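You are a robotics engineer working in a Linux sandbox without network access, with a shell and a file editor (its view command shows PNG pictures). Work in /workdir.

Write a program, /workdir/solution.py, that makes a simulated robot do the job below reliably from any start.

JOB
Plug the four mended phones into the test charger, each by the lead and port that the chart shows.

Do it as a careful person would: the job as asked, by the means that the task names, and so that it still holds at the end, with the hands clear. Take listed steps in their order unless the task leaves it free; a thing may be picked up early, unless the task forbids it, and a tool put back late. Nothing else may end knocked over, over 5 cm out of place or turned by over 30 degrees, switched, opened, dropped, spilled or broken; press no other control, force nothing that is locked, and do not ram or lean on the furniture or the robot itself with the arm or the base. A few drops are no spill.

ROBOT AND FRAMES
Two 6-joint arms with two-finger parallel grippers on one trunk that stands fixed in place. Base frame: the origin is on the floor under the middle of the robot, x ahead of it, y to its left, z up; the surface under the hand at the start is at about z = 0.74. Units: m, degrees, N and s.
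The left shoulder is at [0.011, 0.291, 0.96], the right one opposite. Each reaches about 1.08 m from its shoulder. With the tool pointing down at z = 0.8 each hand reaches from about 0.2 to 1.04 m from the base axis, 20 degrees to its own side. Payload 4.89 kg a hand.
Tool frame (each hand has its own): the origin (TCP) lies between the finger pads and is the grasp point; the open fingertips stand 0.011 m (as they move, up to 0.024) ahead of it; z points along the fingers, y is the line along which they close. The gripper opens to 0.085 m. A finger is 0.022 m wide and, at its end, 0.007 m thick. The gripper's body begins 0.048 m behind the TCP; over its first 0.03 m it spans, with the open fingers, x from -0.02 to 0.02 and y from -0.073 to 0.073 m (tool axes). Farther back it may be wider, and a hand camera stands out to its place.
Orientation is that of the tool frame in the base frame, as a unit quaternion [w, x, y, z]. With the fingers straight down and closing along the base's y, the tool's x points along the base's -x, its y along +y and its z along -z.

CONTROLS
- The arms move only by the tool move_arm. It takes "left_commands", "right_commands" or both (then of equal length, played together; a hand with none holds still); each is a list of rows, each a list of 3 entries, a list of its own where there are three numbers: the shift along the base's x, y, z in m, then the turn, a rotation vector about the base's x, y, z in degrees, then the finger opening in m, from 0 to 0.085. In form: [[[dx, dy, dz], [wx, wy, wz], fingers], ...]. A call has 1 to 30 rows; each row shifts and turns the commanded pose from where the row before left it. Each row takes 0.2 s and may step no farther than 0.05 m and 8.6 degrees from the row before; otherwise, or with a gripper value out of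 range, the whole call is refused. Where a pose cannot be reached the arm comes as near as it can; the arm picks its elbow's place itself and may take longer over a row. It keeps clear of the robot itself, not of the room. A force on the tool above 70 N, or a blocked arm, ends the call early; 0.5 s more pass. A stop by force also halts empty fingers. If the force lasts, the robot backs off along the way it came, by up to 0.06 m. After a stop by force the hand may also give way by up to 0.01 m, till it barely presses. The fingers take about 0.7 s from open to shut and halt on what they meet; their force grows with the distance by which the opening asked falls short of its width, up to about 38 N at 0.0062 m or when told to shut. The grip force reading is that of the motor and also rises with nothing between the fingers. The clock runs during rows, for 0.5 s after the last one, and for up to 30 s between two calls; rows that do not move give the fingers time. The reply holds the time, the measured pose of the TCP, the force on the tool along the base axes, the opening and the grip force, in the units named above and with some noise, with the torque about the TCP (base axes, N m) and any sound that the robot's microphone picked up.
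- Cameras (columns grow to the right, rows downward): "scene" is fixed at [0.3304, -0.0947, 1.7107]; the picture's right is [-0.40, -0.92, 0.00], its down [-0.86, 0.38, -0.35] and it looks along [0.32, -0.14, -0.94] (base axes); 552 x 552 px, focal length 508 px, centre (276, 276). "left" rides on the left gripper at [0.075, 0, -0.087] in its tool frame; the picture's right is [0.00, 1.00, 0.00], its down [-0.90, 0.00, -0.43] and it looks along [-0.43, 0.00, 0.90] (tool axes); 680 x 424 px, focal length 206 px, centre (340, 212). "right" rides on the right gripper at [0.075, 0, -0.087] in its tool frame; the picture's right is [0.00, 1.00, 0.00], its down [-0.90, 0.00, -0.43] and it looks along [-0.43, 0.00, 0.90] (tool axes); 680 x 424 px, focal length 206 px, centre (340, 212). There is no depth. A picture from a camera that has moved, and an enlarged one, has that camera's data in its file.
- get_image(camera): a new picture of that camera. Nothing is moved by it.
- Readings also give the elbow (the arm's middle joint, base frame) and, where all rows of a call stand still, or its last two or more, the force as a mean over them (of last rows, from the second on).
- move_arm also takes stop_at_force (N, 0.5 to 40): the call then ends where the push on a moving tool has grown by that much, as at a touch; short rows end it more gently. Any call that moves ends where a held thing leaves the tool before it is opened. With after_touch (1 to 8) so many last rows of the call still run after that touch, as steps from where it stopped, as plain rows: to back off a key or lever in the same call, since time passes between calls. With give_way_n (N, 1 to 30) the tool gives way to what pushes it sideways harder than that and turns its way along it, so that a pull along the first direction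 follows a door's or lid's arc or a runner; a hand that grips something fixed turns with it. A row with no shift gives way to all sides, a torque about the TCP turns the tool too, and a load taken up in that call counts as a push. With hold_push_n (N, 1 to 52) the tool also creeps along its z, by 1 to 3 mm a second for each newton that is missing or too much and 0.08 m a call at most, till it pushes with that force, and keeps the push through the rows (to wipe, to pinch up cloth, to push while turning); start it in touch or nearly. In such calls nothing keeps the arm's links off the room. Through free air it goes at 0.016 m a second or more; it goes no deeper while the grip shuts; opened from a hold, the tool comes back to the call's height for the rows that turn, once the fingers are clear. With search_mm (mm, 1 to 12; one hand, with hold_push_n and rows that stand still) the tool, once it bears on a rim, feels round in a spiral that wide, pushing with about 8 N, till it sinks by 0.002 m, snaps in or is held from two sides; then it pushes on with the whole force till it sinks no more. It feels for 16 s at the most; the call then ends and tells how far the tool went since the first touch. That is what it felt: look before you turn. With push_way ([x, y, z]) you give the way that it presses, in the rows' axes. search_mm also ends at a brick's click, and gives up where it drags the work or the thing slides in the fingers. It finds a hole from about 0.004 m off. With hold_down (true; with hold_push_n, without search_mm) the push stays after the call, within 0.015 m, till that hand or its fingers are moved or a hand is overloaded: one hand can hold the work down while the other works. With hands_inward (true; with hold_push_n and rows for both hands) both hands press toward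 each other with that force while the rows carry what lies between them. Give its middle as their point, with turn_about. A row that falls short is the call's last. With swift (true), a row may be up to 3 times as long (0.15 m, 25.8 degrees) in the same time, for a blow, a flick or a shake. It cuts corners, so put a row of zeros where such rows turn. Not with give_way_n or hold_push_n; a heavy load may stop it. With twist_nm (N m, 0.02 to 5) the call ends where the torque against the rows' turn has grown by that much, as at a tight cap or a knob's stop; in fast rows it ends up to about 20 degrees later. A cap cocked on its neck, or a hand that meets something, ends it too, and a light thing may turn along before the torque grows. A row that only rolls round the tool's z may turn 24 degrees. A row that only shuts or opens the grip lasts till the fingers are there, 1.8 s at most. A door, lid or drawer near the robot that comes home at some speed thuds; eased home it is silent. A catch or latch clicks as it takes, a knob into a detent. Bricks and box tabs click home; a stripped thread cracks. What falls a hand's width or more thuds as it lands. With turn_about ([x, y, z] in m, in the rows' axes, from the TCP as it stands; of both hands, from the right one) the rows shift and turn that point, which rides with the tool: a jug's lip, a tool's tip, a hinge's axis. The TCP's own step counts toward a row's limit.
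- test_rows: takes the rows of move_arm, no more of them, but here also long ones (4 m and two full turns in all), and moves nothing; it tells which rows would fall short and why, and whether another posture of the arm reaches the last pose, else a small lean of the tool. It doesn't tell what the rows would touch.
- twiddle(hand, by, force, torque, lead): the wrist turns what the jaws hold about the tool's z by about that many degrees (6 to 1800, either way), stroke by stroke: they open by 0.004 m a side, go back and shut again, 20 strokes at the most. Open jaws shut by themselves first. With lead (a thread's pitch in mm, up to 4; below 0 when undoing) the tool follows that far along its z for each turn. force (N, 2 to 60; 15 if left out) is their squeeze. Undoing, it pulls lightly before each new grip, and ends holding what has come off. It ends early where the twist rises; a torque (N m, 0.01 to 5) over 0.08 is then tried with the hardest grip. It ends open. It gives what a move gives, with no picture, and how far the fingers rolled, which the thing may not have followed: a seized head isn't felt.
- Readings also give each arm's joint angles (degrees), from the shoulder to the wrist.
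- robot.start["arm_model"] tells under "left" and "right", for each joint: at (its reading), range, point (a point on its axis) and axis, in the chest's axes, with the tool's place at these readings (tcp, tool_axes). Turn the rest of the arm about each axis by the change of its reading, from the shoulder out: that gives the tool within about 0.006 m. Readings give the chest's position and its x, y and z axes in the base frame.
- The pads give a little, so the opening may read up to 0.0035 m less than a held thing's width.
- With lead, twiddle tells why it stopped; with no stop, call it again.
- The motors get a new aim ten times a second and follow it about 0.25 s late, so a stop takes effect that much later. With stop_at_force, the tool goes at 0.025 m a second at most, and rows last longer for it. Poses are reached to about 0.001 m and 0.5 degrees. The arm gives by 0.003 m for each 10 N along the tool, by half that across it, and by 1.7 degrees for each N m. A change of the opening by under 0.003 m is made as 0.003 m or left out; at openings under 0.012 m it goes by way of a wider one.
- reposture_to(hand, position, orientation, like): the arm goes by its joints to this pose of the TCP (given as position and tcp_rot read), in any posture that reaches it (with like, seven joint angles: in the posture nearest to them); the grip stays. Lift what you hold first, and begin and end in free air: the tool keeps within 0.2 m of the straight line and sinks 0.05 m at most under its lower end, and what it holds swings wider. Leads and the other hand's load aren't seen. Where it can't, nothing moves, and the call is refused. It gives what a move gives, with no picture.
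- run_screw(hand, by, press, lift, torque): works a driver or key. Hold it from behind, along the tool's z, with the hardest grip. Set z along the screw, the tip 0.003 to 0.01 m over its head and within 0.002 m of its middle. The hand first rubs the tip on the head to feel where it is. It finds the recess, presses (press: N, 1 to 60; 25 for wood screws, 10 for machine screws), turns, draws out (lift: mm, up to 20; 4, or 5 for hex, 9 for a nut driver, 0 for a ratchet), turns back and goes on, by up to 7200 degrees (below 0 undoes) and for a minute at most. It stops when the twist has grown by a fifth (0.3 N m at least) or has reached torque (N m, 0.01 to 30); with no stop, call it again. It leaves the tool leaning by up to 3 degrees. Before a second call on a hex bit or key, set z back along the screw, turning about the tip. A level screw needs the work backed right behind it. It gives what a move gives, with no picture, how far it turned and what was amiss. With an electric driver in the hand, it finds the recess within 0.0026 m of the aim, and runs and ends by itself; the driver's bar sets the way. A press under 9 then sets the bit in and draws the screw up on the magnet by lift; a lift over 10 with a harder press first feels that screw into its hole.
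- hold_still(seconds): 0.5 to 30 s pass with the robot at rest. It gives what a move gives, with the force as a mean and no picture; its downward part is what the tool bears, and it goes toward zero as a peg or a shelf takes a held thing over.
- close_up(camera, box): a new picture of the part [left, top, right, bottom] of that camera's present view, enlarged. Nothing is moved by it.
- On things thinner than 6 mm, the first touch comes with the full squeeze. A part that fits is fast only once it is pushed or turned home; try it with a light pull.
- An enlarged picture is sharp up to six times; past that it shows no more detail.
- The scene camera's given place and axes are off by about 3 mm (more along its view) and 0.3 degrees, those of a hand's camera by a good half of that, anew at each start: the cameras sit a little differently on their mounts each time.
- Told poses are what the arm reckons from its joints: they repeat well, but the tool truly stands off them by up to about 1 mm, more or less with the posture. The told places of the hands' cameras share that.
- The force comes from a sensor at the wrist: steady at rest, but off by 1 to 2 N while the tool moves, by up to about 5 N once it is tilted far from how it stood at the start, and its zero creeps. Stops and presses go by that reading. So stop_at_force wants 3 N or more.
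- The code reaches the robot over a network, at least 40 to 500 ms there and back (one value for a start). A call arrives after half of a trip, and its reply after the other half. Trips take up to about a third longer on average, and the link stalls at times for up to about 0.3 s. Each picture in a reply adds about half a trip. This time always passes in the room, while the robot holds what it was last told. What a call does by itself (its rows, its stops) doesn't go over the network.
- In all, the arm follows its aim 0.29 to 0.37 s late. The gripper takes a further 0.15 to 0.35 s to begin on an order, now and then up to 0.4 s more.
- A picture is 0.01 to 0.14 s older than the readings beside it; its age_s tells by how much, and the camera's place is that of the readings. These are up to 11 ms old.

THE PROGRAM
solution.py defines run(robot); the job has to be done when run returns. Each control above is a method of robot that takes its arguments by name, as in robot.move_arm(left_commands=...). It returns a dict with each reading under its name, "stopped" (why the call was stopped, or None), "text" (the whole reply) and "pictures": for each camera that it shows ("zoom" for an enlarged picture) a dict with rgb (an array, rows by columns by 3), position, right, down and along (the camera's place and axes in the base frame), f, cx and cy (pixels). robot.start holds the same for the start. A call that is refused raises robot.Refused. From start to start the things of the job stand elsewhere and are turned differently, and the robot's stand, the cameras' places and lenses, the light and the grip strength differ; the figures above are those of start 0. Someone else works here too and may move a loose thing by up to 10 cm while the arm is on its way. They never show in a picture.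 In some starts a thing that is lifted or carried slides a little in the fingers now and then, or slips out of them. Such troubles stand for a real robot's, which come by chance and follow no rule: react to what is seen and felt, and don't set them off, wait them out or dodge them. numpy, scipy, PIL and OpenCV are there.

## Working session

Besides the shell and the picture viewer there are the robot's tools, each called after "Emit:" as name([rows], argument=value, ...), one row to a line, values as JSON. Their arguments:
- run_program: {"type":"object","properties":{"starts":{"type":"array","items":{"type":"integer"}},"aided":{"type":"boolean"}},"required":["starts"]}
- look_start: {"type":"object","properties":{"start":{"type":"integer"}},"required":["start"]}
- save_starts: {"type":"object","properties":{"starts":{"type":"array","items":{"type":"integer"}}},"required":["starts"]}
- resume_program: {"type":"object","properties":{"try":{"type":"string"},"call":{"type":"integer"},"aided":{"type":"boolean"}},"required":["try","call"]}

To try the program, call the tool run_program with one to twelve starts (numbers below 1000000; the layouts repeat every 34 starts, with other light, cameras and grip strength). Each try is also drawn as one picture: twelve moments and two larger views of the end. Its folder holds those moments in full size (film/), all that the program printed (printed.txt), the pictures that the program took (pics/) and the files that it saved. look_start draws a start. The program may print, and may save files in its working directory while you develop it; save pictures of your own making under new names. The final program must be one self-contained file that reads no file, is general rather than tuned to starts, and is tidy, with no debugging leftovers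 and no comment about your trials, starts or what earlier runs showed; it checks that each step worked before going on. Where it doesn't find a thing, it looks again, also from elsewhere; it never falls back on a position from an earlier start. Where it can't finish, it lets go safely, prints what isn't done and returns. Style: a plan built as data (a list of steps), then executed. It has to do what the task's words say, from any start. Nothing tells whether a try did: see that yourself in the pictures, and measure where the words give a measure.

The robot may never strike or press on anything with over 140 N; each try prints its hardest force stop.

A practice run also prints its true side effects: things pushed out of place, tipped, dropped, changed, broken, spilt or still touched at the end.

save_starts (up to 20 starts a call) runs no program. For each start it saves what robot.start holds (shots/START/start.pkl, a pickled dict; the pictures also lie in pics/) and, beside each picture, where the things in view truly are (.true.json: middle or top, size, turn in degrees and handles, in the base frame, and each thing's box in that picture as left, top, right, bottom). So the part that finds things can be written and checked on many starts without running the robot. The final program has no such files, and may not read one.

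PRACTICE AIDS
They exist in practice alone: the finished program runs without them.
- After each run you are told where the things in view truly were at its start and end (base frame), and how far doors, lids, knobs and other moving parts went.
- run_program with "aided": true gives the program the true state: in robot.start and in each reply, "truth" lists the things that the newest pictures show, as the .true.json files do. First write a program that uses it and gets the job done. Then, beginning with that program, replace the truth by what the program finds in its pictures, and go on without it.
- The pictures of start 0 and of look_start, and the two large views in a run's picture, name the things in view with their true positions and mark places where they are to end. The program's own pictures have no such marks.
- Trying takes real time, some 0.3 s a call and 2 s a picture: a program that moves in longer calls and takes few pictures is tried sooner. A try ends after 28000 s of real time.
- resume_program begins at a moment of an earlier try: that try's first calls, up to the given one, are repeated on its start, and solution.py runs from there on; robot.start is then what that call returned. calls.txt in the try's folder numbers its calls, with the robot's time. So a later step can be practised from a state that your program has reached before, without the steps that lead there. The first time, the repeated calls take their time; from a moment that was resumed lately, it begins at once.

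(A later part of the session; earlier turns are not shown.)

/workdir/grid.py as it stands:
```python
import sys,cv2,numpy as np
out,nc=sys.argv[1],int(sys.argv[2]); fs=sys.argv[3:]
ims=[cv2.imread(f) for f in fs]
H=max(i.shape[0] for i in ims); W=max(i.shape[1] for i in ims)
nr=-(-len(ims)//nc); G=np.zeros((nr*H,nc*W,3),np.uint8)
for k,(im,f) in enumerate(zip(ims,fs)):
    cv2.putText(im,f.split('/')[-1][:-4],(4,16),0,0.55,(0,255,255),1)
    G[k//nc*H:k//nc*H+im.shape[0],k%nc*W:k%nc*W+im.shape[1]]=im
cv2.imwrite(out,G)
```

```bash
cd /workdir; ls; ls runs; cat base.py; cat dev.py
```

```text
base.py
dev.py
exp.py
grid.py
pics
runs
shots
solution.py
src
start0
tmp
002_start1
004_start0
005_start0
006_start0
007_start0
008_start1
008_start10
008_start12
008_start15
008_start20
008_start21
008_start24
008_start28
008_start3
008_start31
008_start32
008_start5
import numpy as np, cv2, pickle, os, time
from scipy.spatial.transform import Rotation as Rot
np.set_printoptions(precision=4, suppress=True, linewidth=160)

def quat_R(q): return Rot.from_quat([q[1],q[2],q[3],q[0]]).as_matrix()
def R_quat(R):
    x,y,z,w=Rot.from_matrix(R).as_quat(); return [float(w),float(x),float(y),float(z)]
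def rx(a): return Rot.from_euler('x',a,degrees=True).as_matrix()
def ry(a): return Rot.from_euler('y',a,degrees=True).as_matrix()
def rz(a): return Rot.from_euler('z',a,degrees=True).as_matrix()
DOWN=np.diag([-1.,1,-1])
class Dev:
    def __init__(s,robot):
        s.r=robot; s.last=robot.start; s.n=0
        s.w={h:min(0.085,robot.start[h+'_width']) for h in ('left','right')}
    def pose(s,h): return np.array(s.last[h+'_position']),quat_R(s.last[h+'_tcp_rot'])
    def go(s,h,p=None,R=None,w=None,step=0.04,turn=8,**kw):
        p0,R0=s.pose(h)
        p=p0 if p is None else np.array(p,float); R=R0 if R is None else R
        if w is not None: s.w[h]=w
        rv=np.degrees(Rot.from_matrix(R@R0.T).as_rotvec()); d=p-p0
        n=max(1,int(np.ceil(max(np.linalg.norm(d)/step,np.linalg.norm(rv)/turn))))
        rows=[[list(map(float,d/n)),list(map(float,rv/n)),s.w[h]]]*n
        for i in range(0,n,30):
            s.last=s.r.move_arm(**{h+'_commands':rows[i:i+30]},**kw)
            if s.last['stopped']: break
        p1,R1=s.pose(h)
        print('go',h,p,'err',p1-p,round(np.degrees(Rot.from_matrix(R1@R.T).magnitude()),2),'J',s.last[h+'_joint angles'],'F',s.last[h+'_wrist_force'],'w',s.last[h+'_width'],s.last['stopped'],list(s.last.get('pictures',{})))
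        return s.last
    def save(s,name,pic,extra=None):
        cv2.imwrite(name+'.png',pic['rgb'][:,:,::-1]); pickle.dump((pic,extra),open(name+'.pkl','wb'))
    def shot(s,cam,name):
        r=s.r.get_image(camera=cam); s.save(name,r['pictures'][cam],{k:v for k,v in r.items() if k!='pictures'}); s.view=r['pictures'][cam]; return s.view
    def zoom(s,cam,box,name):
        r=s.r.close_up(camera=cam,box=[int(b) for b in box]); s.save(name,r['pictures']['zoom'],{k:v for k,v in r.items() if k!='pictures'}); return r['pictures']['zoom']
    def zoom_at(s,cam,P,half,name):
        u,v=proj(s.view,P); H,W=s.view['rgb'].shape[:2]
        u=np.clip(u,half,W-half); v=np.clip(v,half,H-half)
        return s.zoom(cam,[u-half,v-half,u+half,v+half],name)
def proj(pic,P):
    d=np.asarray(P,float)-pic['position']; z=d@pic['along']
    return np.stack([pic['cx']+pic['f']*(d@pic['right'])/z,pic['cy']+pic['f']*(d@pic['down'])/z],-1)
def ray(pic,uv):
    uv=np.asarray(uv,float)
    return pic['along']+((uv[...,0:1]-pic['cx'])*pic['right']+(uv[...,1:2]-pic['cy'])*pic['down'])/pic['f']
def on_z(pic,uv,z):
    r=ray(pic,uv); return pic['position']+r*((z-pic['position'][2])/r[...,2:3])

class Kin:
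    def __init__(s,start,h):
        m=start['arm_model'][h]; keep=[0,1,3,4,5,6]
        C=np.array(start['chest axes']).T; o=np.array(start['chest position'])
        s.at=np.array(m['at'])[keep]; s.rng=np.array(m['range'])[keep]
        s.pt=np.array(m['point'])[keep]@C.T+o; s.ax=np.array(m['axis'])[keep]@C.T
        s.ax/=np.linalg.norm(s.ax,axis=1)[:,None]
        s.tcp=C@np.array(m['tcp'])+o; s.R=Rot.from_matrix(C@np.array(m['tool_axes']).T).as_matrix()
    def fk(s,q):
        R=np.eye(3); t=np.zeros(3); pts=[]; axs=[]
        Rs=Rot.from_rotvec(s.ax*np.radians(q-s.at)[:,None]).as_matrix()
        for i in range(6):
            pts.append(R@s.pt[i]+t); axs.append(R@s.ax[i])
            t=t+R@(s.pt[i]-Rs[i]@s.pt[i]); R=R@Rs[i]
        return R@s.tcp+t,R@s.R,np.array(pts),np.array(axs)
    def ik(s,p,R,q):
        q=np.array(q,float)
        for _ in range(40):
            p1,R1,pts,axs=s.fk(q)
            e=np.r_[p-p1,0.3*Rot.from_matrix(R@R1.T).as_rotvec()]
            if np.linalg.norm(e)<1e-4: return q
            J=np.r_[np.cross(axs,p1-pts).T,0.3*axs.T]
            dq=J.T@np.linalg.solve(J@J.T+1e-5*np.eye(6),e)
            q=q+np.degrees(dq*min(1,0.35/np.abs(dq).max()))
        return None
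def tool(yaw,tilt,roll=0):
    return rz(yaw)@ry(-tilt)@DOWN@rz(roll)
def truth(d,name):
    for t in d.last.get('truth',[]) if isinstance(d.last.get('truth'),list) else d.last['truth']['things']:
        if t['name']==name: return t
def obs(d,name,c=(0.68,-0.16,0.78),half=90):
    d.view=d.r.start['pictures']['scene']
    d.zoom_at('scene',c,half,name+'_s')
    d.zoom('left',[170,40,510,252],name+'_l')
def path(d,h,poses,**kw):
    p0,R0=d.pose(h); rows=[]
    for p,R in poses:
        p=np.array(p,float)
        rv=np.degrees(Rot.from_matrix(R@R0.T).as_rotvec()); dd=p-p0
        n=max(1,int(np.ceil(max(np.linalg.norm(dd)/0.03,np.linalg.norm(rv)/8))))
        rows+=[[list(map(float,dd/n)),list(map(float,rv/n)),d.w[h]]]*n
        p0,R0=p,R
    for i in range(0,len(rows),30):
        d.last=d.r.move_arm(**{h+'_commands':rows[i:i+30]},**kw)
        if d.last['stopped']: break
    p1,R1=d.pose(h)
    print('path',h,p0,'err',p1-p0,round(np.degrees(Rot.from_matrix(R1@R0.T).magnitude()),2),'J',d.last[h+'_joint angles'],'F',d.last[h+'_wrist_force'],'w',d.last[h+'_width'],d.last['stopped'])
import glob,pickle,sys,time,os
src=''.join(open(f).read() for f in sorted(glob.glob('/workdir/src/*.py')))
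exec(compile(src,'src','exec'))
np.set_printoptions(precision=4, suppress=True, linewidth=170)
def LV(run,n,mount=np.zeros(6)): return View(pickle.load(open(f'/workdir/runs/{run}/{n}.pkl','rb'))[0],mount)
```

```bash
cd /workdir; cat src/a_head.py src/b_view.py src/c_fixture.py; cat exp.py; cat tmp/t1.py
```

```text
"""Plug four phones into the test charger, each by the lead and port on the chart.

The right hand does the work.  It takes a lying plug with the tool leaning over the cord, so
that a turn of the wrist stands the plug on end above its socket, and pushes it home.  The wide
plug of a lead goes into the charger first, then the slim one into the phone.
"""
from dataclasses import dataclass, field

import cv2
import numpy as np
from scipy import ndimage
from scipy.optimize import least_squares
from scipy.spatial import cKDTree
from scipy.spatial.transform import Rotation

X, Y, Z = np.eye(3)
TABLE_Z = 0.74
LEAD_COLOURS = ("yellow", "blue", "orange", "red")
PHONE_COLOURS = ("pink", "white", "green", "black")

# Sizes of the things, in metres.
CHARGER_SIZE = np.array([0.049, 0.188, 0.036])
PORT_PITCH = 0.044
PORT_BEHIND_MIDDLE = 0.003
PHONE_TOP = 0.146
RACK_PITCH = 0.082
PHONE_SIZE = np.array([0.014, 0.068, 0.14])
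CORD_RADIUS = 0.0018
CORD_LENGTH = 0.29


@dataclass(frozen=True)
class PlugShape:
    """A plug in its own frame: x toward the tip, y across its width, origin mid-body."""
    name: str
    body: tuple
    tip: tuple
    hole: tuple
    sleeve: float = 0.008


WIDE = PlugShape("wide", body=(0.025, 0.017, 0.009), tip=(0.010, 0.012, 0.0045), hole=(0.0056, 0.0132))
SLIM = PlugShape("slim", body=(0.0235, 0.013, 0.008), tip=(0.0065, 0.0083, 0.0026), hole=(0.0037, 0.0094))


class Trouble(Exception):
    """A step did not work."""


# ---------------------------------------------------------------- geometry

def unit(v):
    return v / np.linalg.norm(v, axis=-1, keepdims=True)


def turn(axis, degrees):
    return Rotation.from_rotvec(np.radians(degrees) * np.asarray(axis, float)).as_matrix()


def turn_between(first, second):
    """The rotation vector, in degrees about the base axes, from one orientation to another."""
    return np.degrees(Rotation.from_matrix(second @ first.T).as_rotvec())


def tool_frame(yaw, lean, roll=0.0):
    """The tool leaning from straight down toward the heading yaw; at roll 0 its camera is below."""
    return turn(Z, yaw) @ turn(Y, -lean) @ np.diag([-1.0, 1.0, -1.0]) @ turn(Z, roll)


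def heading_of(v):
    return np.degrees(np.arctan2(v[1], v[0]))


@dataclass
class Pose:
    p: np.ndarray
    R: np.ndarray

    def __matmul__(self, other):
        return Pose(self.p + self.R @ other.p, self.R @ other.R)

    def inverse(self):
        return Pose(-self.R.T @ self.p, self.R.T)

    def place(self, local):
        return np.asarray(local, float) @ self.R.T + self.p

    def local(self, points):
        return (np.asarray(points, float) - self.p) @ self.R

    def shifted(self, by):
        return Pose(self.p + by, self.R)

    def nudged(self, change):
        """Moved by six small numbers in its own frame: millimetres, then degrees."""
        return self @ Pose(np.asarray(change[:3]) / 1000, Rotation.from_rotvec(np.radians(change[3:6])).as_matrix())


@dataclass
class Box:
    pose: Pose
    size: np.ndarray

    def distance(self, points):
        beyond = np.abs(self.pose.local(points)) - self.size / 2
        return np.linalg.norm(np.maximum(beyond, 0), axis=-1) + np.minimum(beyond.max(axis=-1), 0)


# ---------------------------------------------------------------- pictures

class View:
    """A picture with its camera; mount corrects the camera's told place (see Pose.nudged)."""

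    def __init__(self, picture, mount=np.zeros(6)):
        self.rgb = np.ascontiguousarray(picture["rgb"], dtype=np.uint8)
        axes = np.array([picture["right"], picture["down"], picture["along"]], float).T
        self.told = Pose(np.array(picture["position"], float), Rotation.from_matrix(axes).as_matrix())
        self.camera = self.told.nudged(mount)
        self.f = float(picture["f"])
        self.centre = np.array([picture["cx"], picture["cy"]], float) - 0.5
        self._labels = None

    def project(self, points):
        local = self.camera.local(points)
        return self.centre + self.f * local[..., :2] / np.maximum(local[..., 2:], 1e-4)

    def rays(self, pixels):
        flat = (np.asarray(pixels, float) - self.centre) / self.f
        return unit(np.concatenate([flat, np.ones_like(flat[..., :1])], axis=-1) @ self.camera.R.T)

    def on_plane(self, pixels, point, normal=Z):
        rays = self.rays(pixels)
        return self.camera.p + rays * ((point - self.camera.p) @ normal / (rays @ normal))[..., None]

    def shows(self, points, margin=0):
        pixels = self.project(points)
        return np.all((pixels >= margin) & (pixels <= np.array(self.rgb.shape[1::-1]) - 1 - margin), axis=-1)

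    def sample(self, image, points, how=cv2.INTER_LINEAR):
        """The values of an image of this view at a two-dimensional grid of points."""
        return cv2.remap(image, self.project(points).astype(np.float32), None, how)

    @property
    def grey(self):
        return self.rgb.mean(axis=2, dtype=np.float32)

    @property
    def labels(self):
        if self._labels is None:
            self._labels = lead_labels(self.rgb)
        return self._labels


def plane_grid(pose, half_x, half_y, step):
    """Points of the plane z = 0 of a pose; rows run along its x, columns along its y."""
    xs, ys = (step * np.arange(-round(half / step), round(half / step) + 1) for half in (half_x, half_y))
    gx, gy = np.meshgrid(xs, ys, indexing="ij")
    return pose.place(np.stack([gx, gy, np.zeros_like(gx)], axis=-1))


def peak(score, grid):
    """The place of a score map's maximum, between the grid's points, and its height."""
    row, column = np.unravel_index(np.argmax(score[1:-1, 1:-1]), np.subtract(score.shape, 2))
    row, column = row + 1, column + 1
    place = grid[row, column].copy()
    for before, after in (((row - 1, column), (row + 1, column)), ((row, column - 1), (row, column + 1))):
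        bend = score[before] - 2 * score[row, column] + score[after]
        if bend < 0:
            place += (grid[after] - grid[before]) / 2 * np.clip((score[before] - score[after]) / (2 * bend), -1, 1)
    return place, float(score[row, column])


# ---------------------------------------------------------------- charger, phones and chart

def charger_pattern(step):
    """The charger's top as a grey picture on the grid of plane_grid, about the ports' middle."""
    fine = 0.00025
    half = np.array([0.0255, 0.093])
    canvas = np.zeros((2 * np.round(half / fine) + 1).astype(int), np.uint8)

    def pixel(x, y):
        return int((half[1] - y) / fine), int((half[0] - x) / fine)

    for number in range(1, 5):
        y = (2.5 - number) * PORT_PITCH
        cv2.rectangle(canvas, pixel(0.0032, y + 0.007), pixel(-0.0032, y - 0.007), 90, 3)
        cv2.putText(canvas, str(number), pixel(-0.023, y + 0.0065), cv2.FONT_HERSHEY_SIMPLEX, 2.55, 255, 11)
    pattern = cv2.GaussianBlur(canvas[::-1, ::-1].astype(np.float32), (0, 0), step / fine)
    skip = round(step / fine)
    return pattern[::skip, ::skip]


def find_charger(view):
    """The middle of the row of ports, x away from the numbers; None where it is not in view."""
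    step = 0.0015
    pattern = charger_pattern(step)
    rows, columns = np.array(pattern.shape) // 2
    middle = view.on_plane(np.array(view.rgb.shape[1::-1]) * [0.5, 0.4], (TABLE_Z + CHARGER_SIZE[2]) * Z)
    whiteness = view.rgb.min(axis=2).astype(np.float32)
    best, best_score = None, 0.45
    for yaw in range(-45, 46, 3):
        frame = Pose(middle, turn(Z, yaw))
        grid = plane_grid(frame, 0.3, 0.42, step)
        score = cv2.matchTemplate(view.sample(whiteness, grid), pattern[:-4], cv2.TM_CCOEFF_NORMED)
        place, height = peak(score, grid[rows:, columns:])
        if DBG is not None: DBG.append((score,grid[rows:, columns:]))
        if height > best_score:
            best, best_score = Pose(place, frame.R), height
    print(round(best_score,2),end=' ')
    return best


def socket_contrasts(view, grid, shape, step):
    """For each grid point as a socket's middle: by how much each side of the rim outshines the hole."""
    half = np.array(shape.hole) / 2
    offsets = plane_grid(Pose(np.zeros(3), np.eye(3)), *(half + 0.002), step)[..., :2]
    beyond = np.abs(offsets) - half
    image = view.sample(view.grey, grid)

    def band(middle, side):
        weight = np.exp(-0.5 * ((beyond.max(axis=-1) - middle) / 0.0003) ** 2) * side
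        return cv2.filter2D(image, -1, (weight / weight.sum()).astype(np.float32))

    contrasts = []
    for axis in (0, 1):
        for sign in (-1, 1):
            side = (np.argmax(beyond, axis=-1) == axis) & (sign * offsets[..., axis] > 0)
            rim, hole = band(0.0005, side), band(-0.0008, side)
            contrasts.append(np.maximum(rim - hole, 0) / (rim + hole + 30))
    return np.array(contrasts)


def socket_score(view, grid, shape, step):
    return np.prod(socket_contrasts(view, grid, shape, step), axis=0) ** 0.25


def spot_socket(view, guess, shape, reach=0.005):
    """The pixel of the socket that lies within reach of a guessed pose, or None."""
    if not view.shows(guess.p, margin=15) or unit(view.camera.p - guess.p)[2] < 0.2:
        return None
    step = 0.0002
    border = round(0.009 / step)
    grid = plane_grid(guess, reach + 0.009, reach + 0.009, step)
    score = socket_score(view, grid, shape, step)[border:-border, border:-border]
    place, height = peak(score, grid[border:-border, border:-border])
    inside = np.abs(guess.local(place)).max() < reach - 2 * step
    return view.project(place) if height > 0.06 and inside else None


def find_phone_sockets(views, charger):
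    """The row of four sockets that the views show at the height of a phone's top, from left to right."""
    step = 0.0005
    middle = Pose(charger.place([0.09, 0, PHONE_TOP - CHARGER_SIZE[2]]), charger.R)
    grid = plane_grid(middle, 0.06, 0.22, step)
    total = sum(np.minimum(ndimage.maximum_filter(socket_score(view, grid, SLIM, step), size=13), 0.2) for view in views)
    total = cv2.GaussianBlur(total, (0, 0), 2)
    pitch = round(RACK_PITCH / step)
    width = total.shape[1] - 3 * pitch
    rightmost, _ = peak(sum(np.sqrt(total[:, slot * pitch:slot * pitch + width]) for slot in range(4)), grid)
    return np.array([rightmost + slot * RACK_PITCH * charger.R[:, 1] for slot in (3, 2, 1, 0)])


def port_places(charger):
    return charger.place([[0, (2.5 - number) * PORT_PITCH, 0] for number in range(1, 5)])


def adjust_fixture(views, charger, phones):
    """Fit the charger, the phones' sockets and the camera's mount to the sockets in all views."""
    mount = np.zeros(6)
    for reach in (0.007, 0.003):
        sightings = []
        for view in views:
            view.camera = view.told.nudged(mount)
            for index, place in enumerate([*port_places(charger), *phones]):
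                pixel = spot_socket(view, Pose(place, charger.R), WIDE if index < 4 else SLIM, reach)
                if pixel is not None:
                    sightings.append((view, index, pixel))
        if np.bincount([index for _, index, _ in sightings], minlength=8).min() < 2:
            return None

        def unpack(v):
            moved = charger.nudged([*v[6:9], 0, 0, v[9]])
            rise = moved.p[2] + PHONE_TOP - CHARGER_SIZE[2] + v[10] / 1000
            return moved, np.column_stack([np.array(phones)[:, :2] + v[11:19].reshape(4, 2) / 1000, np.full(4, rise)])

        def misses(v):
            moved, tops = unpack(v)
            places = np.vstack([port_places(moved), tops])
            for view, slip in zip(views, v[19:].reshape(-1, 3)):
                view.camera = view.told.nudged(v[:6]).shifted(slip / 1000)
            seen = [(view.project(places[index]) - pixel) / 0.35 for view, index, pixel in sightings]
            return np.concatenate([*seen, v[:3] / 2.0, v[3:6] / 0.25, v[10:11] / 0.7, v[19:] / 0.3])

        fit = least_squares(misses, np.r_[mount, np.zeros(13 + 3 * len(views))], loss="soft_l1", diff_step=1e-3)
        mount = fit.x[:6]
        charger, phones = unpack(fit.x)
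    if np.median(np.abs(fit.fun[:2 * len(sightings)])) > 2.5:
        return None
    for view in views:
        view.camera = view.told.nudged(mount)
    return charger, phones, mount


CAM=np.array([0.075,0,-0.087])
def look(T,R,dist):
    v=R@np.array([-0.1,0,0.995]); return np.array(T)-dist*v-R@CAM
def run(robot):
    d=Dev(robot)
    pickle.dump(robot.start['truth'],open('truth0.pkl','wb'))
    C=np.array(truth(d,'plus contact')['centre'])+[0.103,-0.286,0.021]
    pickle.dump(C,open('C.pkl','wb'))
    d.go('left',[0.45,0.35,1.1])
    d.go('right',[0.72,-0.21,1.06],DOWN)
    d.shot('right','over'); d.zoom('right',[170,30,510,242],'over2')
    d.go('right',[0.62,-0.2,1.1],tool(0,70))
    d.shot('right','chart')
    T=C+[0.045,0,0.06]
    for k,R in enumerate([tool(0,35),tool(0,0),tool(0,0,70),tool(0,25,140),tool(0,10,-70)]):
        if k==4: d.go('right',look(T,tool(0,0),0.27),tool(0,0))
        d.go('right',look(T,R,0.27),R)
        d.zoom('right',[170,35,510,247],f'cal{k}')
exec(open('/workdir/dev.py').read())
out={};DBG=None
for run in sorted(os.path.basename(p) for p in glob.glob('runs/008_*')):
    C=pickle.load(open(f'runs/{run}/C.pkl','rb'))
    t=time.time()
    ch=find_charger(LV(run,'over'))
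    if ch is None: print(run,'none'); continue
    views=[LV(run,f'cal{k}') for k in range(5)]
    ph=find_phone_sockets(views,ch)
    r=adjust_fixture(views,ch,ph)
    if r is None: print(run,'fail',(ch.p-C)*1000,np.array(ph)-C); continue
    c2,p2,m=r; out[run]=m
    true=C+[[0.078,y,0.11] for y in (0.123,0.041,-0.041,-0.123)]
    print(run,((ch.p-C)*1000).round(1),((c2.p-C)*1000).round(1),round(heading_of(c2.R[:,0]),2),((p2-true)*1000).round(1).tolist(),m.round(2),round(time.time()-t,1))
pickle.dump(out,open('tmp/mounts.pkl','wb'))
```

View /workdir/start0/pics/000_scene.png

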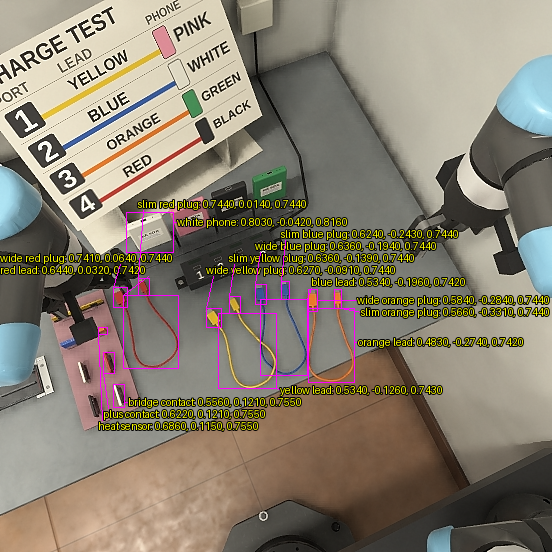

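```bash
cd /workdir; python grid.py tmp/ov.png 2 runs/008_start1/over2.png runs/008_start3/over2.png runs/008_start5/over2.png runs/008_start10/over2.png runs/008_start12/over2.png runs/008_start15/over2.png; python grid.py tmp/ov2.png 2 runs/008_start20/over.png runs/008_start21/over.png runs/008_start24/over.png runs/008_start28/over.png runs/008_start31/over.png runs/008_start32/over.png; cat shots/0/pics/*scene.true.json | head -c 3000; ls shots/0/pics
```

```text
{"time_s": 0.0, "things": [{"name": "yellow lead", "centre": [0.534, -0.126, 0.743], "corners": [[0.478, -0.101, 0.742], [0.493, -0.163, 0.746], [0.618, -0.14, 0.744], [0.607, -0.094, 0.745]], "top_z": 0.746, "box": [218, 313, 276, 388]}, {"name": "wide yellow plug", "centre": [0.627, -0.091, 0.744], "size": [0.017, 0.009, 0.043], "yaw": -80.0, "tilt": 90, "foot_top_z": [0.74, 0.749], "box": [206, 308, 221, 327]}, {"name": "slim yellow plug", "centre": [0.636, -0.139, 0.744], "size": [0.013, 0.008, 0.038], "yaw": -86.0, "tilt": 90, "foot_top_z": [0.74, 0.748], "box": [229, 296, 240, 313]}, {"name": "blue lead", "centre": [0.534, -0.196, 0.742], "corners": [[0.48, -0.219, 0.742], [0.606, -0.239, 0.744], [0.616, -0.189, 0.744], [0.482, -0.164, 0.742]], "top_z": 0.744, "box": [260, 299, 307, 375]}, {"name": "wide blue plug", "centre": [0.636, -0.194, 0.744], "size": [0.017, 0.009, 0.043], "yaw": -104.0, "tilt": 90, "foot_top_z": [0.74, 0.749], "box": [255, 284, 266, 304]}, {"name": "slim blue plug", "centre": [0.624, -0.243, 0.744], "size": [0.013, 0.008, 0.038], "yaw": -104.0, "tilt": 90, "foot_top_z": [0.74, 0.748], "box": [281, 281, 289, 299]}, {"name": "orange lead", "centre": [0.483, -0.274, 0.742], "corners": [[0.427, -0.29, 0.741], [0.549, -0.325, 0.744], [0.564, -0.277, 0.744], [0.445, -0.228, 0.742]],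 "top_z": 0.744, "box": [308, 308, 354, 382]}, {"name": "wide orange plug", "centre": [0.584, -0.284, 0.744], "size": [0.017, 0.009, 0.043], "yaw": -110.0, "tilt": 90, "foot_top_z": [0.74, 0.749], "box": [308, 289, 317, 311]}, {"name": "slim orange plug", "centre": [0.566, -0.331, 0.744], "size": [0.013, 0.008, 0.038], "yaw": -110.0, "tilt": 90, "foot_top_z": [0.74, 0.748], "box": [334, 289, 341, 308]}, {"name": "red lead", "centre": [0.644, 0.032, 0.742], "corners": [[0.59, 0.06, 0.742], [0.596, -0.002, 0.742], [0.726, 0.013, 0.744], [0.72, 0.063, 0.744]], "top_z": 0.744, "box": [123, 295, 178, 368]}, {"name": "wide red plug", "centre": [0.741, 0.064, 0.744], "size": [0.017, 0.009, 0.043], "yaw": -86.0, "tilt": 90, "foot_top_z": [0.74, 0.749], "box": [113, 287, 127, 307]}, {"name": "slim red plug", "centre": [0.744, 0.014, 0.744], "size": [0.013, 0.008, 0.038], "yaw": -86.0, "tilt": 90, "foot_top_z": [0.74, 0.748], "box": [138, 278, 149, 295]}, {"name": "plus contact", "centre": [0.622, 0.121, 0.755], "size": [0.004, 0.04, 0.018], "yaw": -90.0, "tilt": 0, "foot_top_z": [0.746, 0.764], "box": [103, 352, 114, 373]}, {"name": "heat sensor", "centre": [0.686, 0.115, 0.755], "size": [0.016, 0.006, 0.018], "yaw": -90.0, "tilt": 0, "foot_top_z": [0.746, 0.764], "box": [98, 327, 107, 334]}, {"name": "white phone", "centre": [0.803, -0.042, 0.816], "size": [0.068, 0.014, 0.14], "yaw": -90.0, "tilt": 0, "foot_top_z": [0.746, 0.886], "box": [126, 212, 173, 252]}, {"name": "bridge contact", "centre": [0.556, 0.121, 0.755], "size": [0.004, 0.04, 0.018], "yaw": -90.0, "tilt": 0, "foot_top_z": [0.746, 0.764], "box": [113, 384, 124, 407]}]}000_left.json
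000_left.png
000_left.true.json
000_right.json
000_right.png
000_right.true.json
000_scene.json
000_scene.png
000_scene.true.json
```

View /workdir/tmp/ov.png

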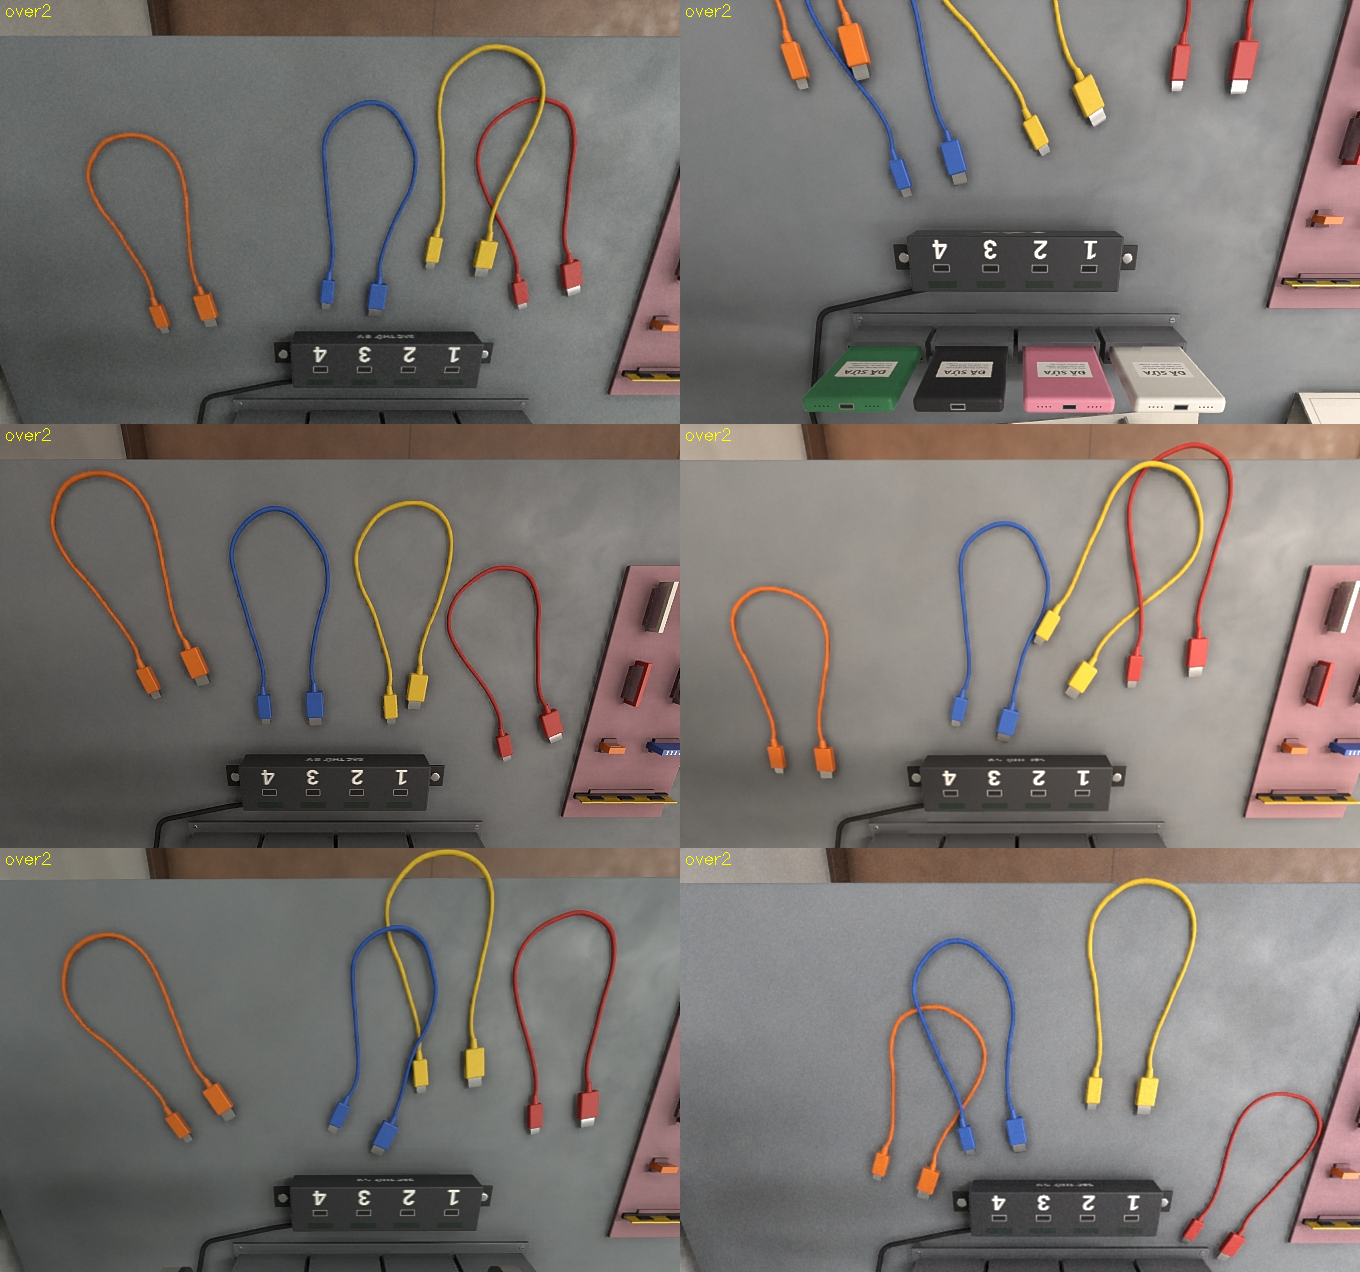

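View /workdir/tmp/ov2.png

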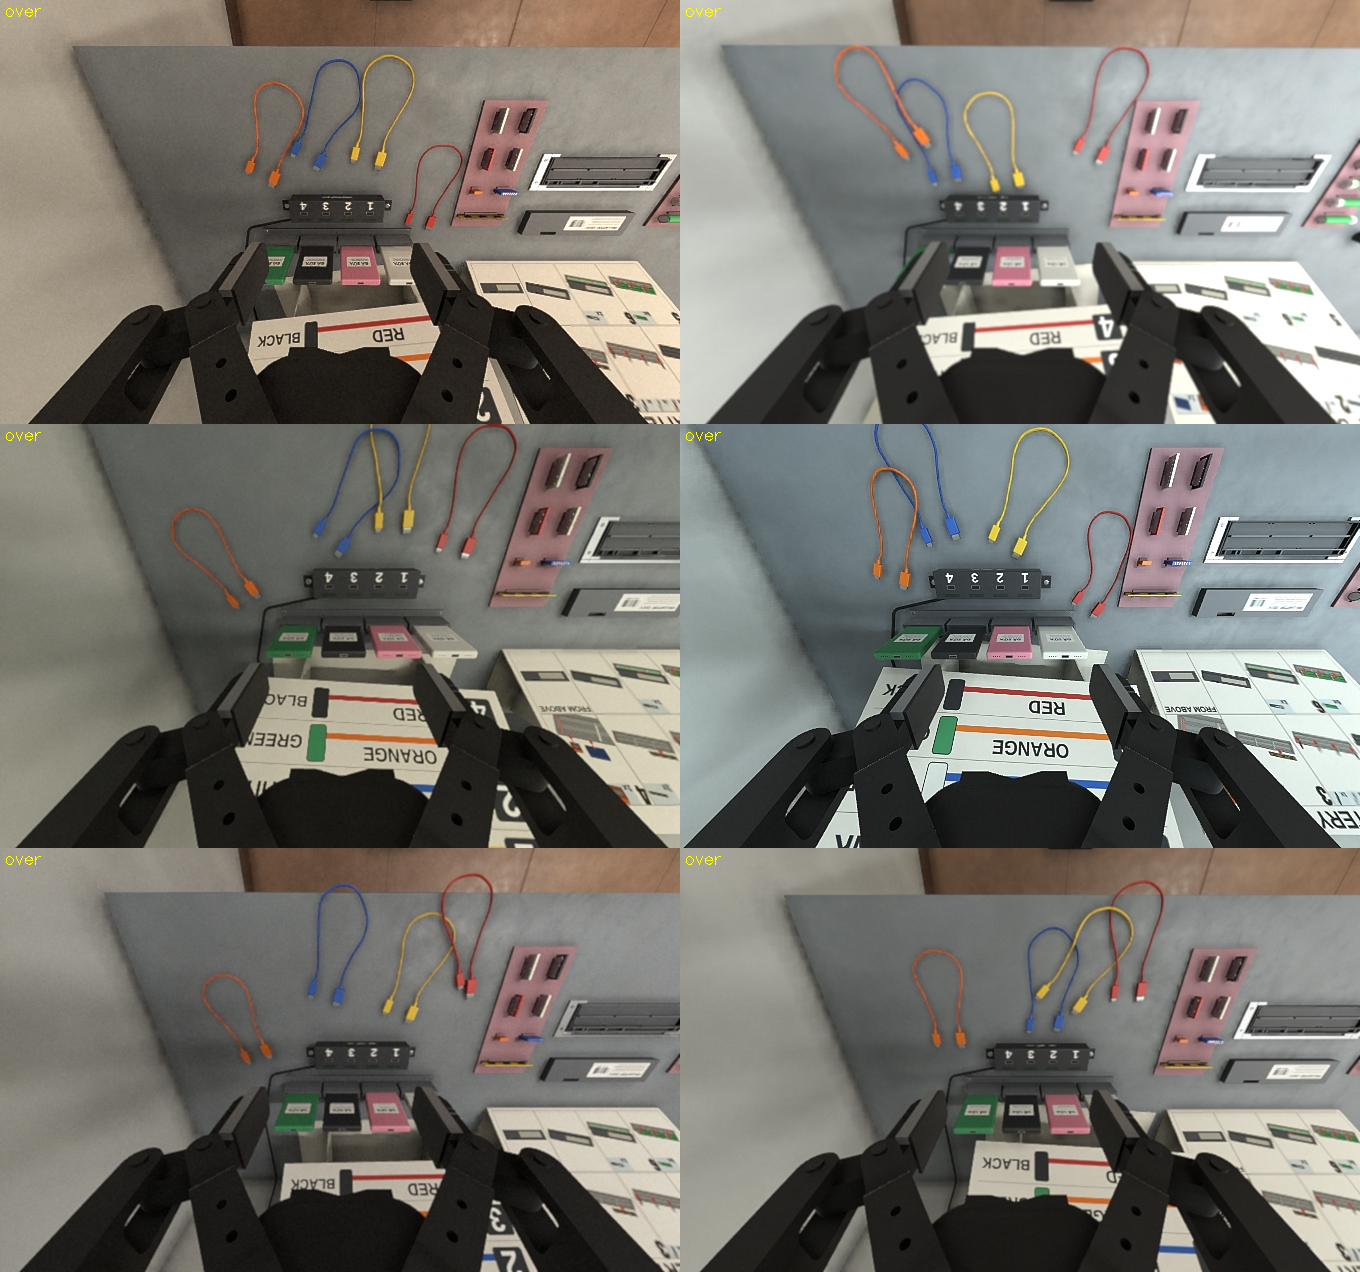

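```bash
cd /workdir; ls runs/007_start0 runs/006_start0 runs/005_start0 runs/004_start0 | head -120; cat runs/007_start0/calls.txt | head -60
```

```text
runs/004_start0:
a.pkl
a.png
a1.pkl
a1.png
b.pkl
b.png
b1.pkl
b1.png
b2.pkl
b2.png
b3.pkl
b3.png
c.pkl
c.png
c1.pkl
c1.png
c2.pkl
c2.png
c3.pkl
c3.png
c4.pkl
c4.png
calls.txt
film
film.png
pics
printed.txt
s.pkl
s.png
solution.py

runs/005_start0:
a_l.pkl
a_l.png
a_r.pkl
a_r.png
a_s.pkl
a_s.png
b_l.pkl
b_l.png
b_r.pkl
b_r.png
b_s.pkl
b_s.png
c_r.pkl
c_r.png
calls.txt
d_l.pkl
d_l.png
d_r.pkl
d_r.png
d_s.pkl
d_s.png
e_l.pkl
e_l.png
e_s.pkl
e_s.png
f_l.pkl
f_l.png
f_r.pkl
f_r.png
f_s.pkl
f_s.png
film
film.png
g_l.pkl
g_l.png
g_r.pkl
g_r.png
g_s.pkl
g_s.png
g_z.pkl
g_z.png
pics
printed.txt
solution.py

runs/006_start0:
a_z.pkl
a_z.png
b_z.pkl
b_z.png
c_l.pkl
c_l.png
c_r.pkl
c_r.png
calls.txt
d_l.pkl
d_l.png
d_r.pkl
d_r.png
film
film.png
pics
printed.txt
solution.py

runs/007_start0:
calls.txt
film
film.png
pics
printed.txt
solution.py
1 2.9 s move_arm
2 9.8 s move_arm
3 12.1 s move_arm
4 13.7 s move_arm
5 14.0 s get_image
6 14.4 s close_up
7 14.9 s close_up
8 16.4 s move_arm
9 18.0 s move_arm
10 19.2 s move_arm
11 19.4 s get_image
12 19.9 s close_up
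13 20.4 s close_up
14 22.4 s move_arm
15 22.7 s get_image
16 24.4 s move_arm
17 24.7 s get_image
18 25.2 s close_up
19 25.6 s close_up
20 29.1 s move_arm
21 29.4 s close_up
22 29.9 s close_up
23 33.4 s move_arm
24 33.7 s get_image
25 34.1 s close_up
26 34.6 s close_up
27 36.3 s move_arm
28 36.6 s get_image
29 37.1 s close_up
30 37.5 s close_up
31 38.0 s close_up
32 39.5 s move_arm
33 40.8 s hold_still
34 43.1 s move_arm
35 44.4 s hold_still
36 45.7 s move_arm
37 47.0 s hold_still
38 48.8 s move_arm
39 50.0 s hold_still
40 51.4 s move_arm
41 52.7 s hold_still
42 54.5 s move_arm
43 55.8 s hold_still
44 57.1 s move_arm
45 58.4 s hold_still
46 60.5 s move_arm
47 61.8 s hold_still
48 63.2 s move_arm
49 64.5 s hold_still
50 66.7 s move_arm
51 67.9 s hold_still
52 69.3 s move_arm
53 70.6 s hold_still
54 72.7 s move_arm
55 74.0 s hold_still
56 75.3 s move_arm
57 76.6 s hold_still
58 78.7 s move_arm
59 80.0 s hold_still
60 81.4 s move_arm
```

```bash
cd /workdir; python grid.py tmp/a.png 2 runs/005_start0/{d,e,f,g}_l.png runs/006_start0/{c_l,d_l,a_z,d_r}.png; cat runs/005_start0/solution.py | tail -40
```

```text
    for i in range(0,len(rows),30):
        d.last=d.r.move_arm(**{h+'_commands':rows[i:i+30]},**kw)
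        if d.last['stopped']: break
    p1,R1=d.pose(h)
    print('path',h,p0,'err',p1-p0,round(np.degrees(Rot.from_matrix(R1@R0.T).magnitude()),2),'J',d.last[h+'_joint angles'],'F',d.last[h+'_wrist_force'],'w',d.last[h+'_width'],d.last['stopped'])
def run(robot):
    d=Dev(robot)
    t=truth(d,'wide yellow plug'); print(t)
    d.go('left',[0.62,0.17,0.98],tool(-75,25))
    yaw=t['yaw']+90; dv=rz(yaw)@[1,0,0]
    c=np.array(t['centre']); p=c-0.0173*dv; p[2]=0.7648
    TH=50
    K=Kin(robot.start,'right')
    q=K.ik(p,tool(yaw,TH),[10,33,79,111,90,10]); print(q)
    roll=180 if q[5]<0 else -180
    print(K.ik(p,tool(yaw,TH,roll/3),q))
    d.w['right']=0.036
    path(d,'right',[([0.58,-0.15,0.95],tool(0,30,0))]+[([0.58,-0.15,0.92],tool(yaw,TH,roll*k/6)) for k in range(1,7)])
    R=tool(yaw,TH,180)
    d.go('right',p+[0,0,0.06],R)
    d.shot('right','a_r'); obs(d,'a')
    d.go('right',p+[0,0,0.008],R)
    d.go('right',p-[0,0,0.006],R,stop_at_force=3)
    print(d.last['text'])
    d.go('right',d.pose('right')[0]+[0,0,0.001],R)
    d.shot('right','b_r'); obs(d,'b')
    d.go('right',w=0.0)
    print(d.last['text'])
    d.shot('right','c_r')
    d.go('right',p+[0,0,0.08],R)
    d.shot('right','d_r'); obs(d,'d')
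    q=p+[0,0,0.08]
    path(d,'right',[(q,tool(yaw*(1-k/6),TH-10*k/6,roll*(1-k/6))) for k in range(1,4)])
    obs(d,'e')
    path(d,'right',[(q,tool(yaw*(1-k/6),TH-10*k/6,roll*(1-k/6))) for k in range(4,7)])
    d.shot('right','f_r'); obs(d,'f')
    d.go('right',[0.705,-0.099,0.83],tool(0,40))
    d.shot('right','g_r'); obs(d,'g')
    d.zoom('right',[255,130,425,290],'g_z')
    print(d.last['truth'])
```

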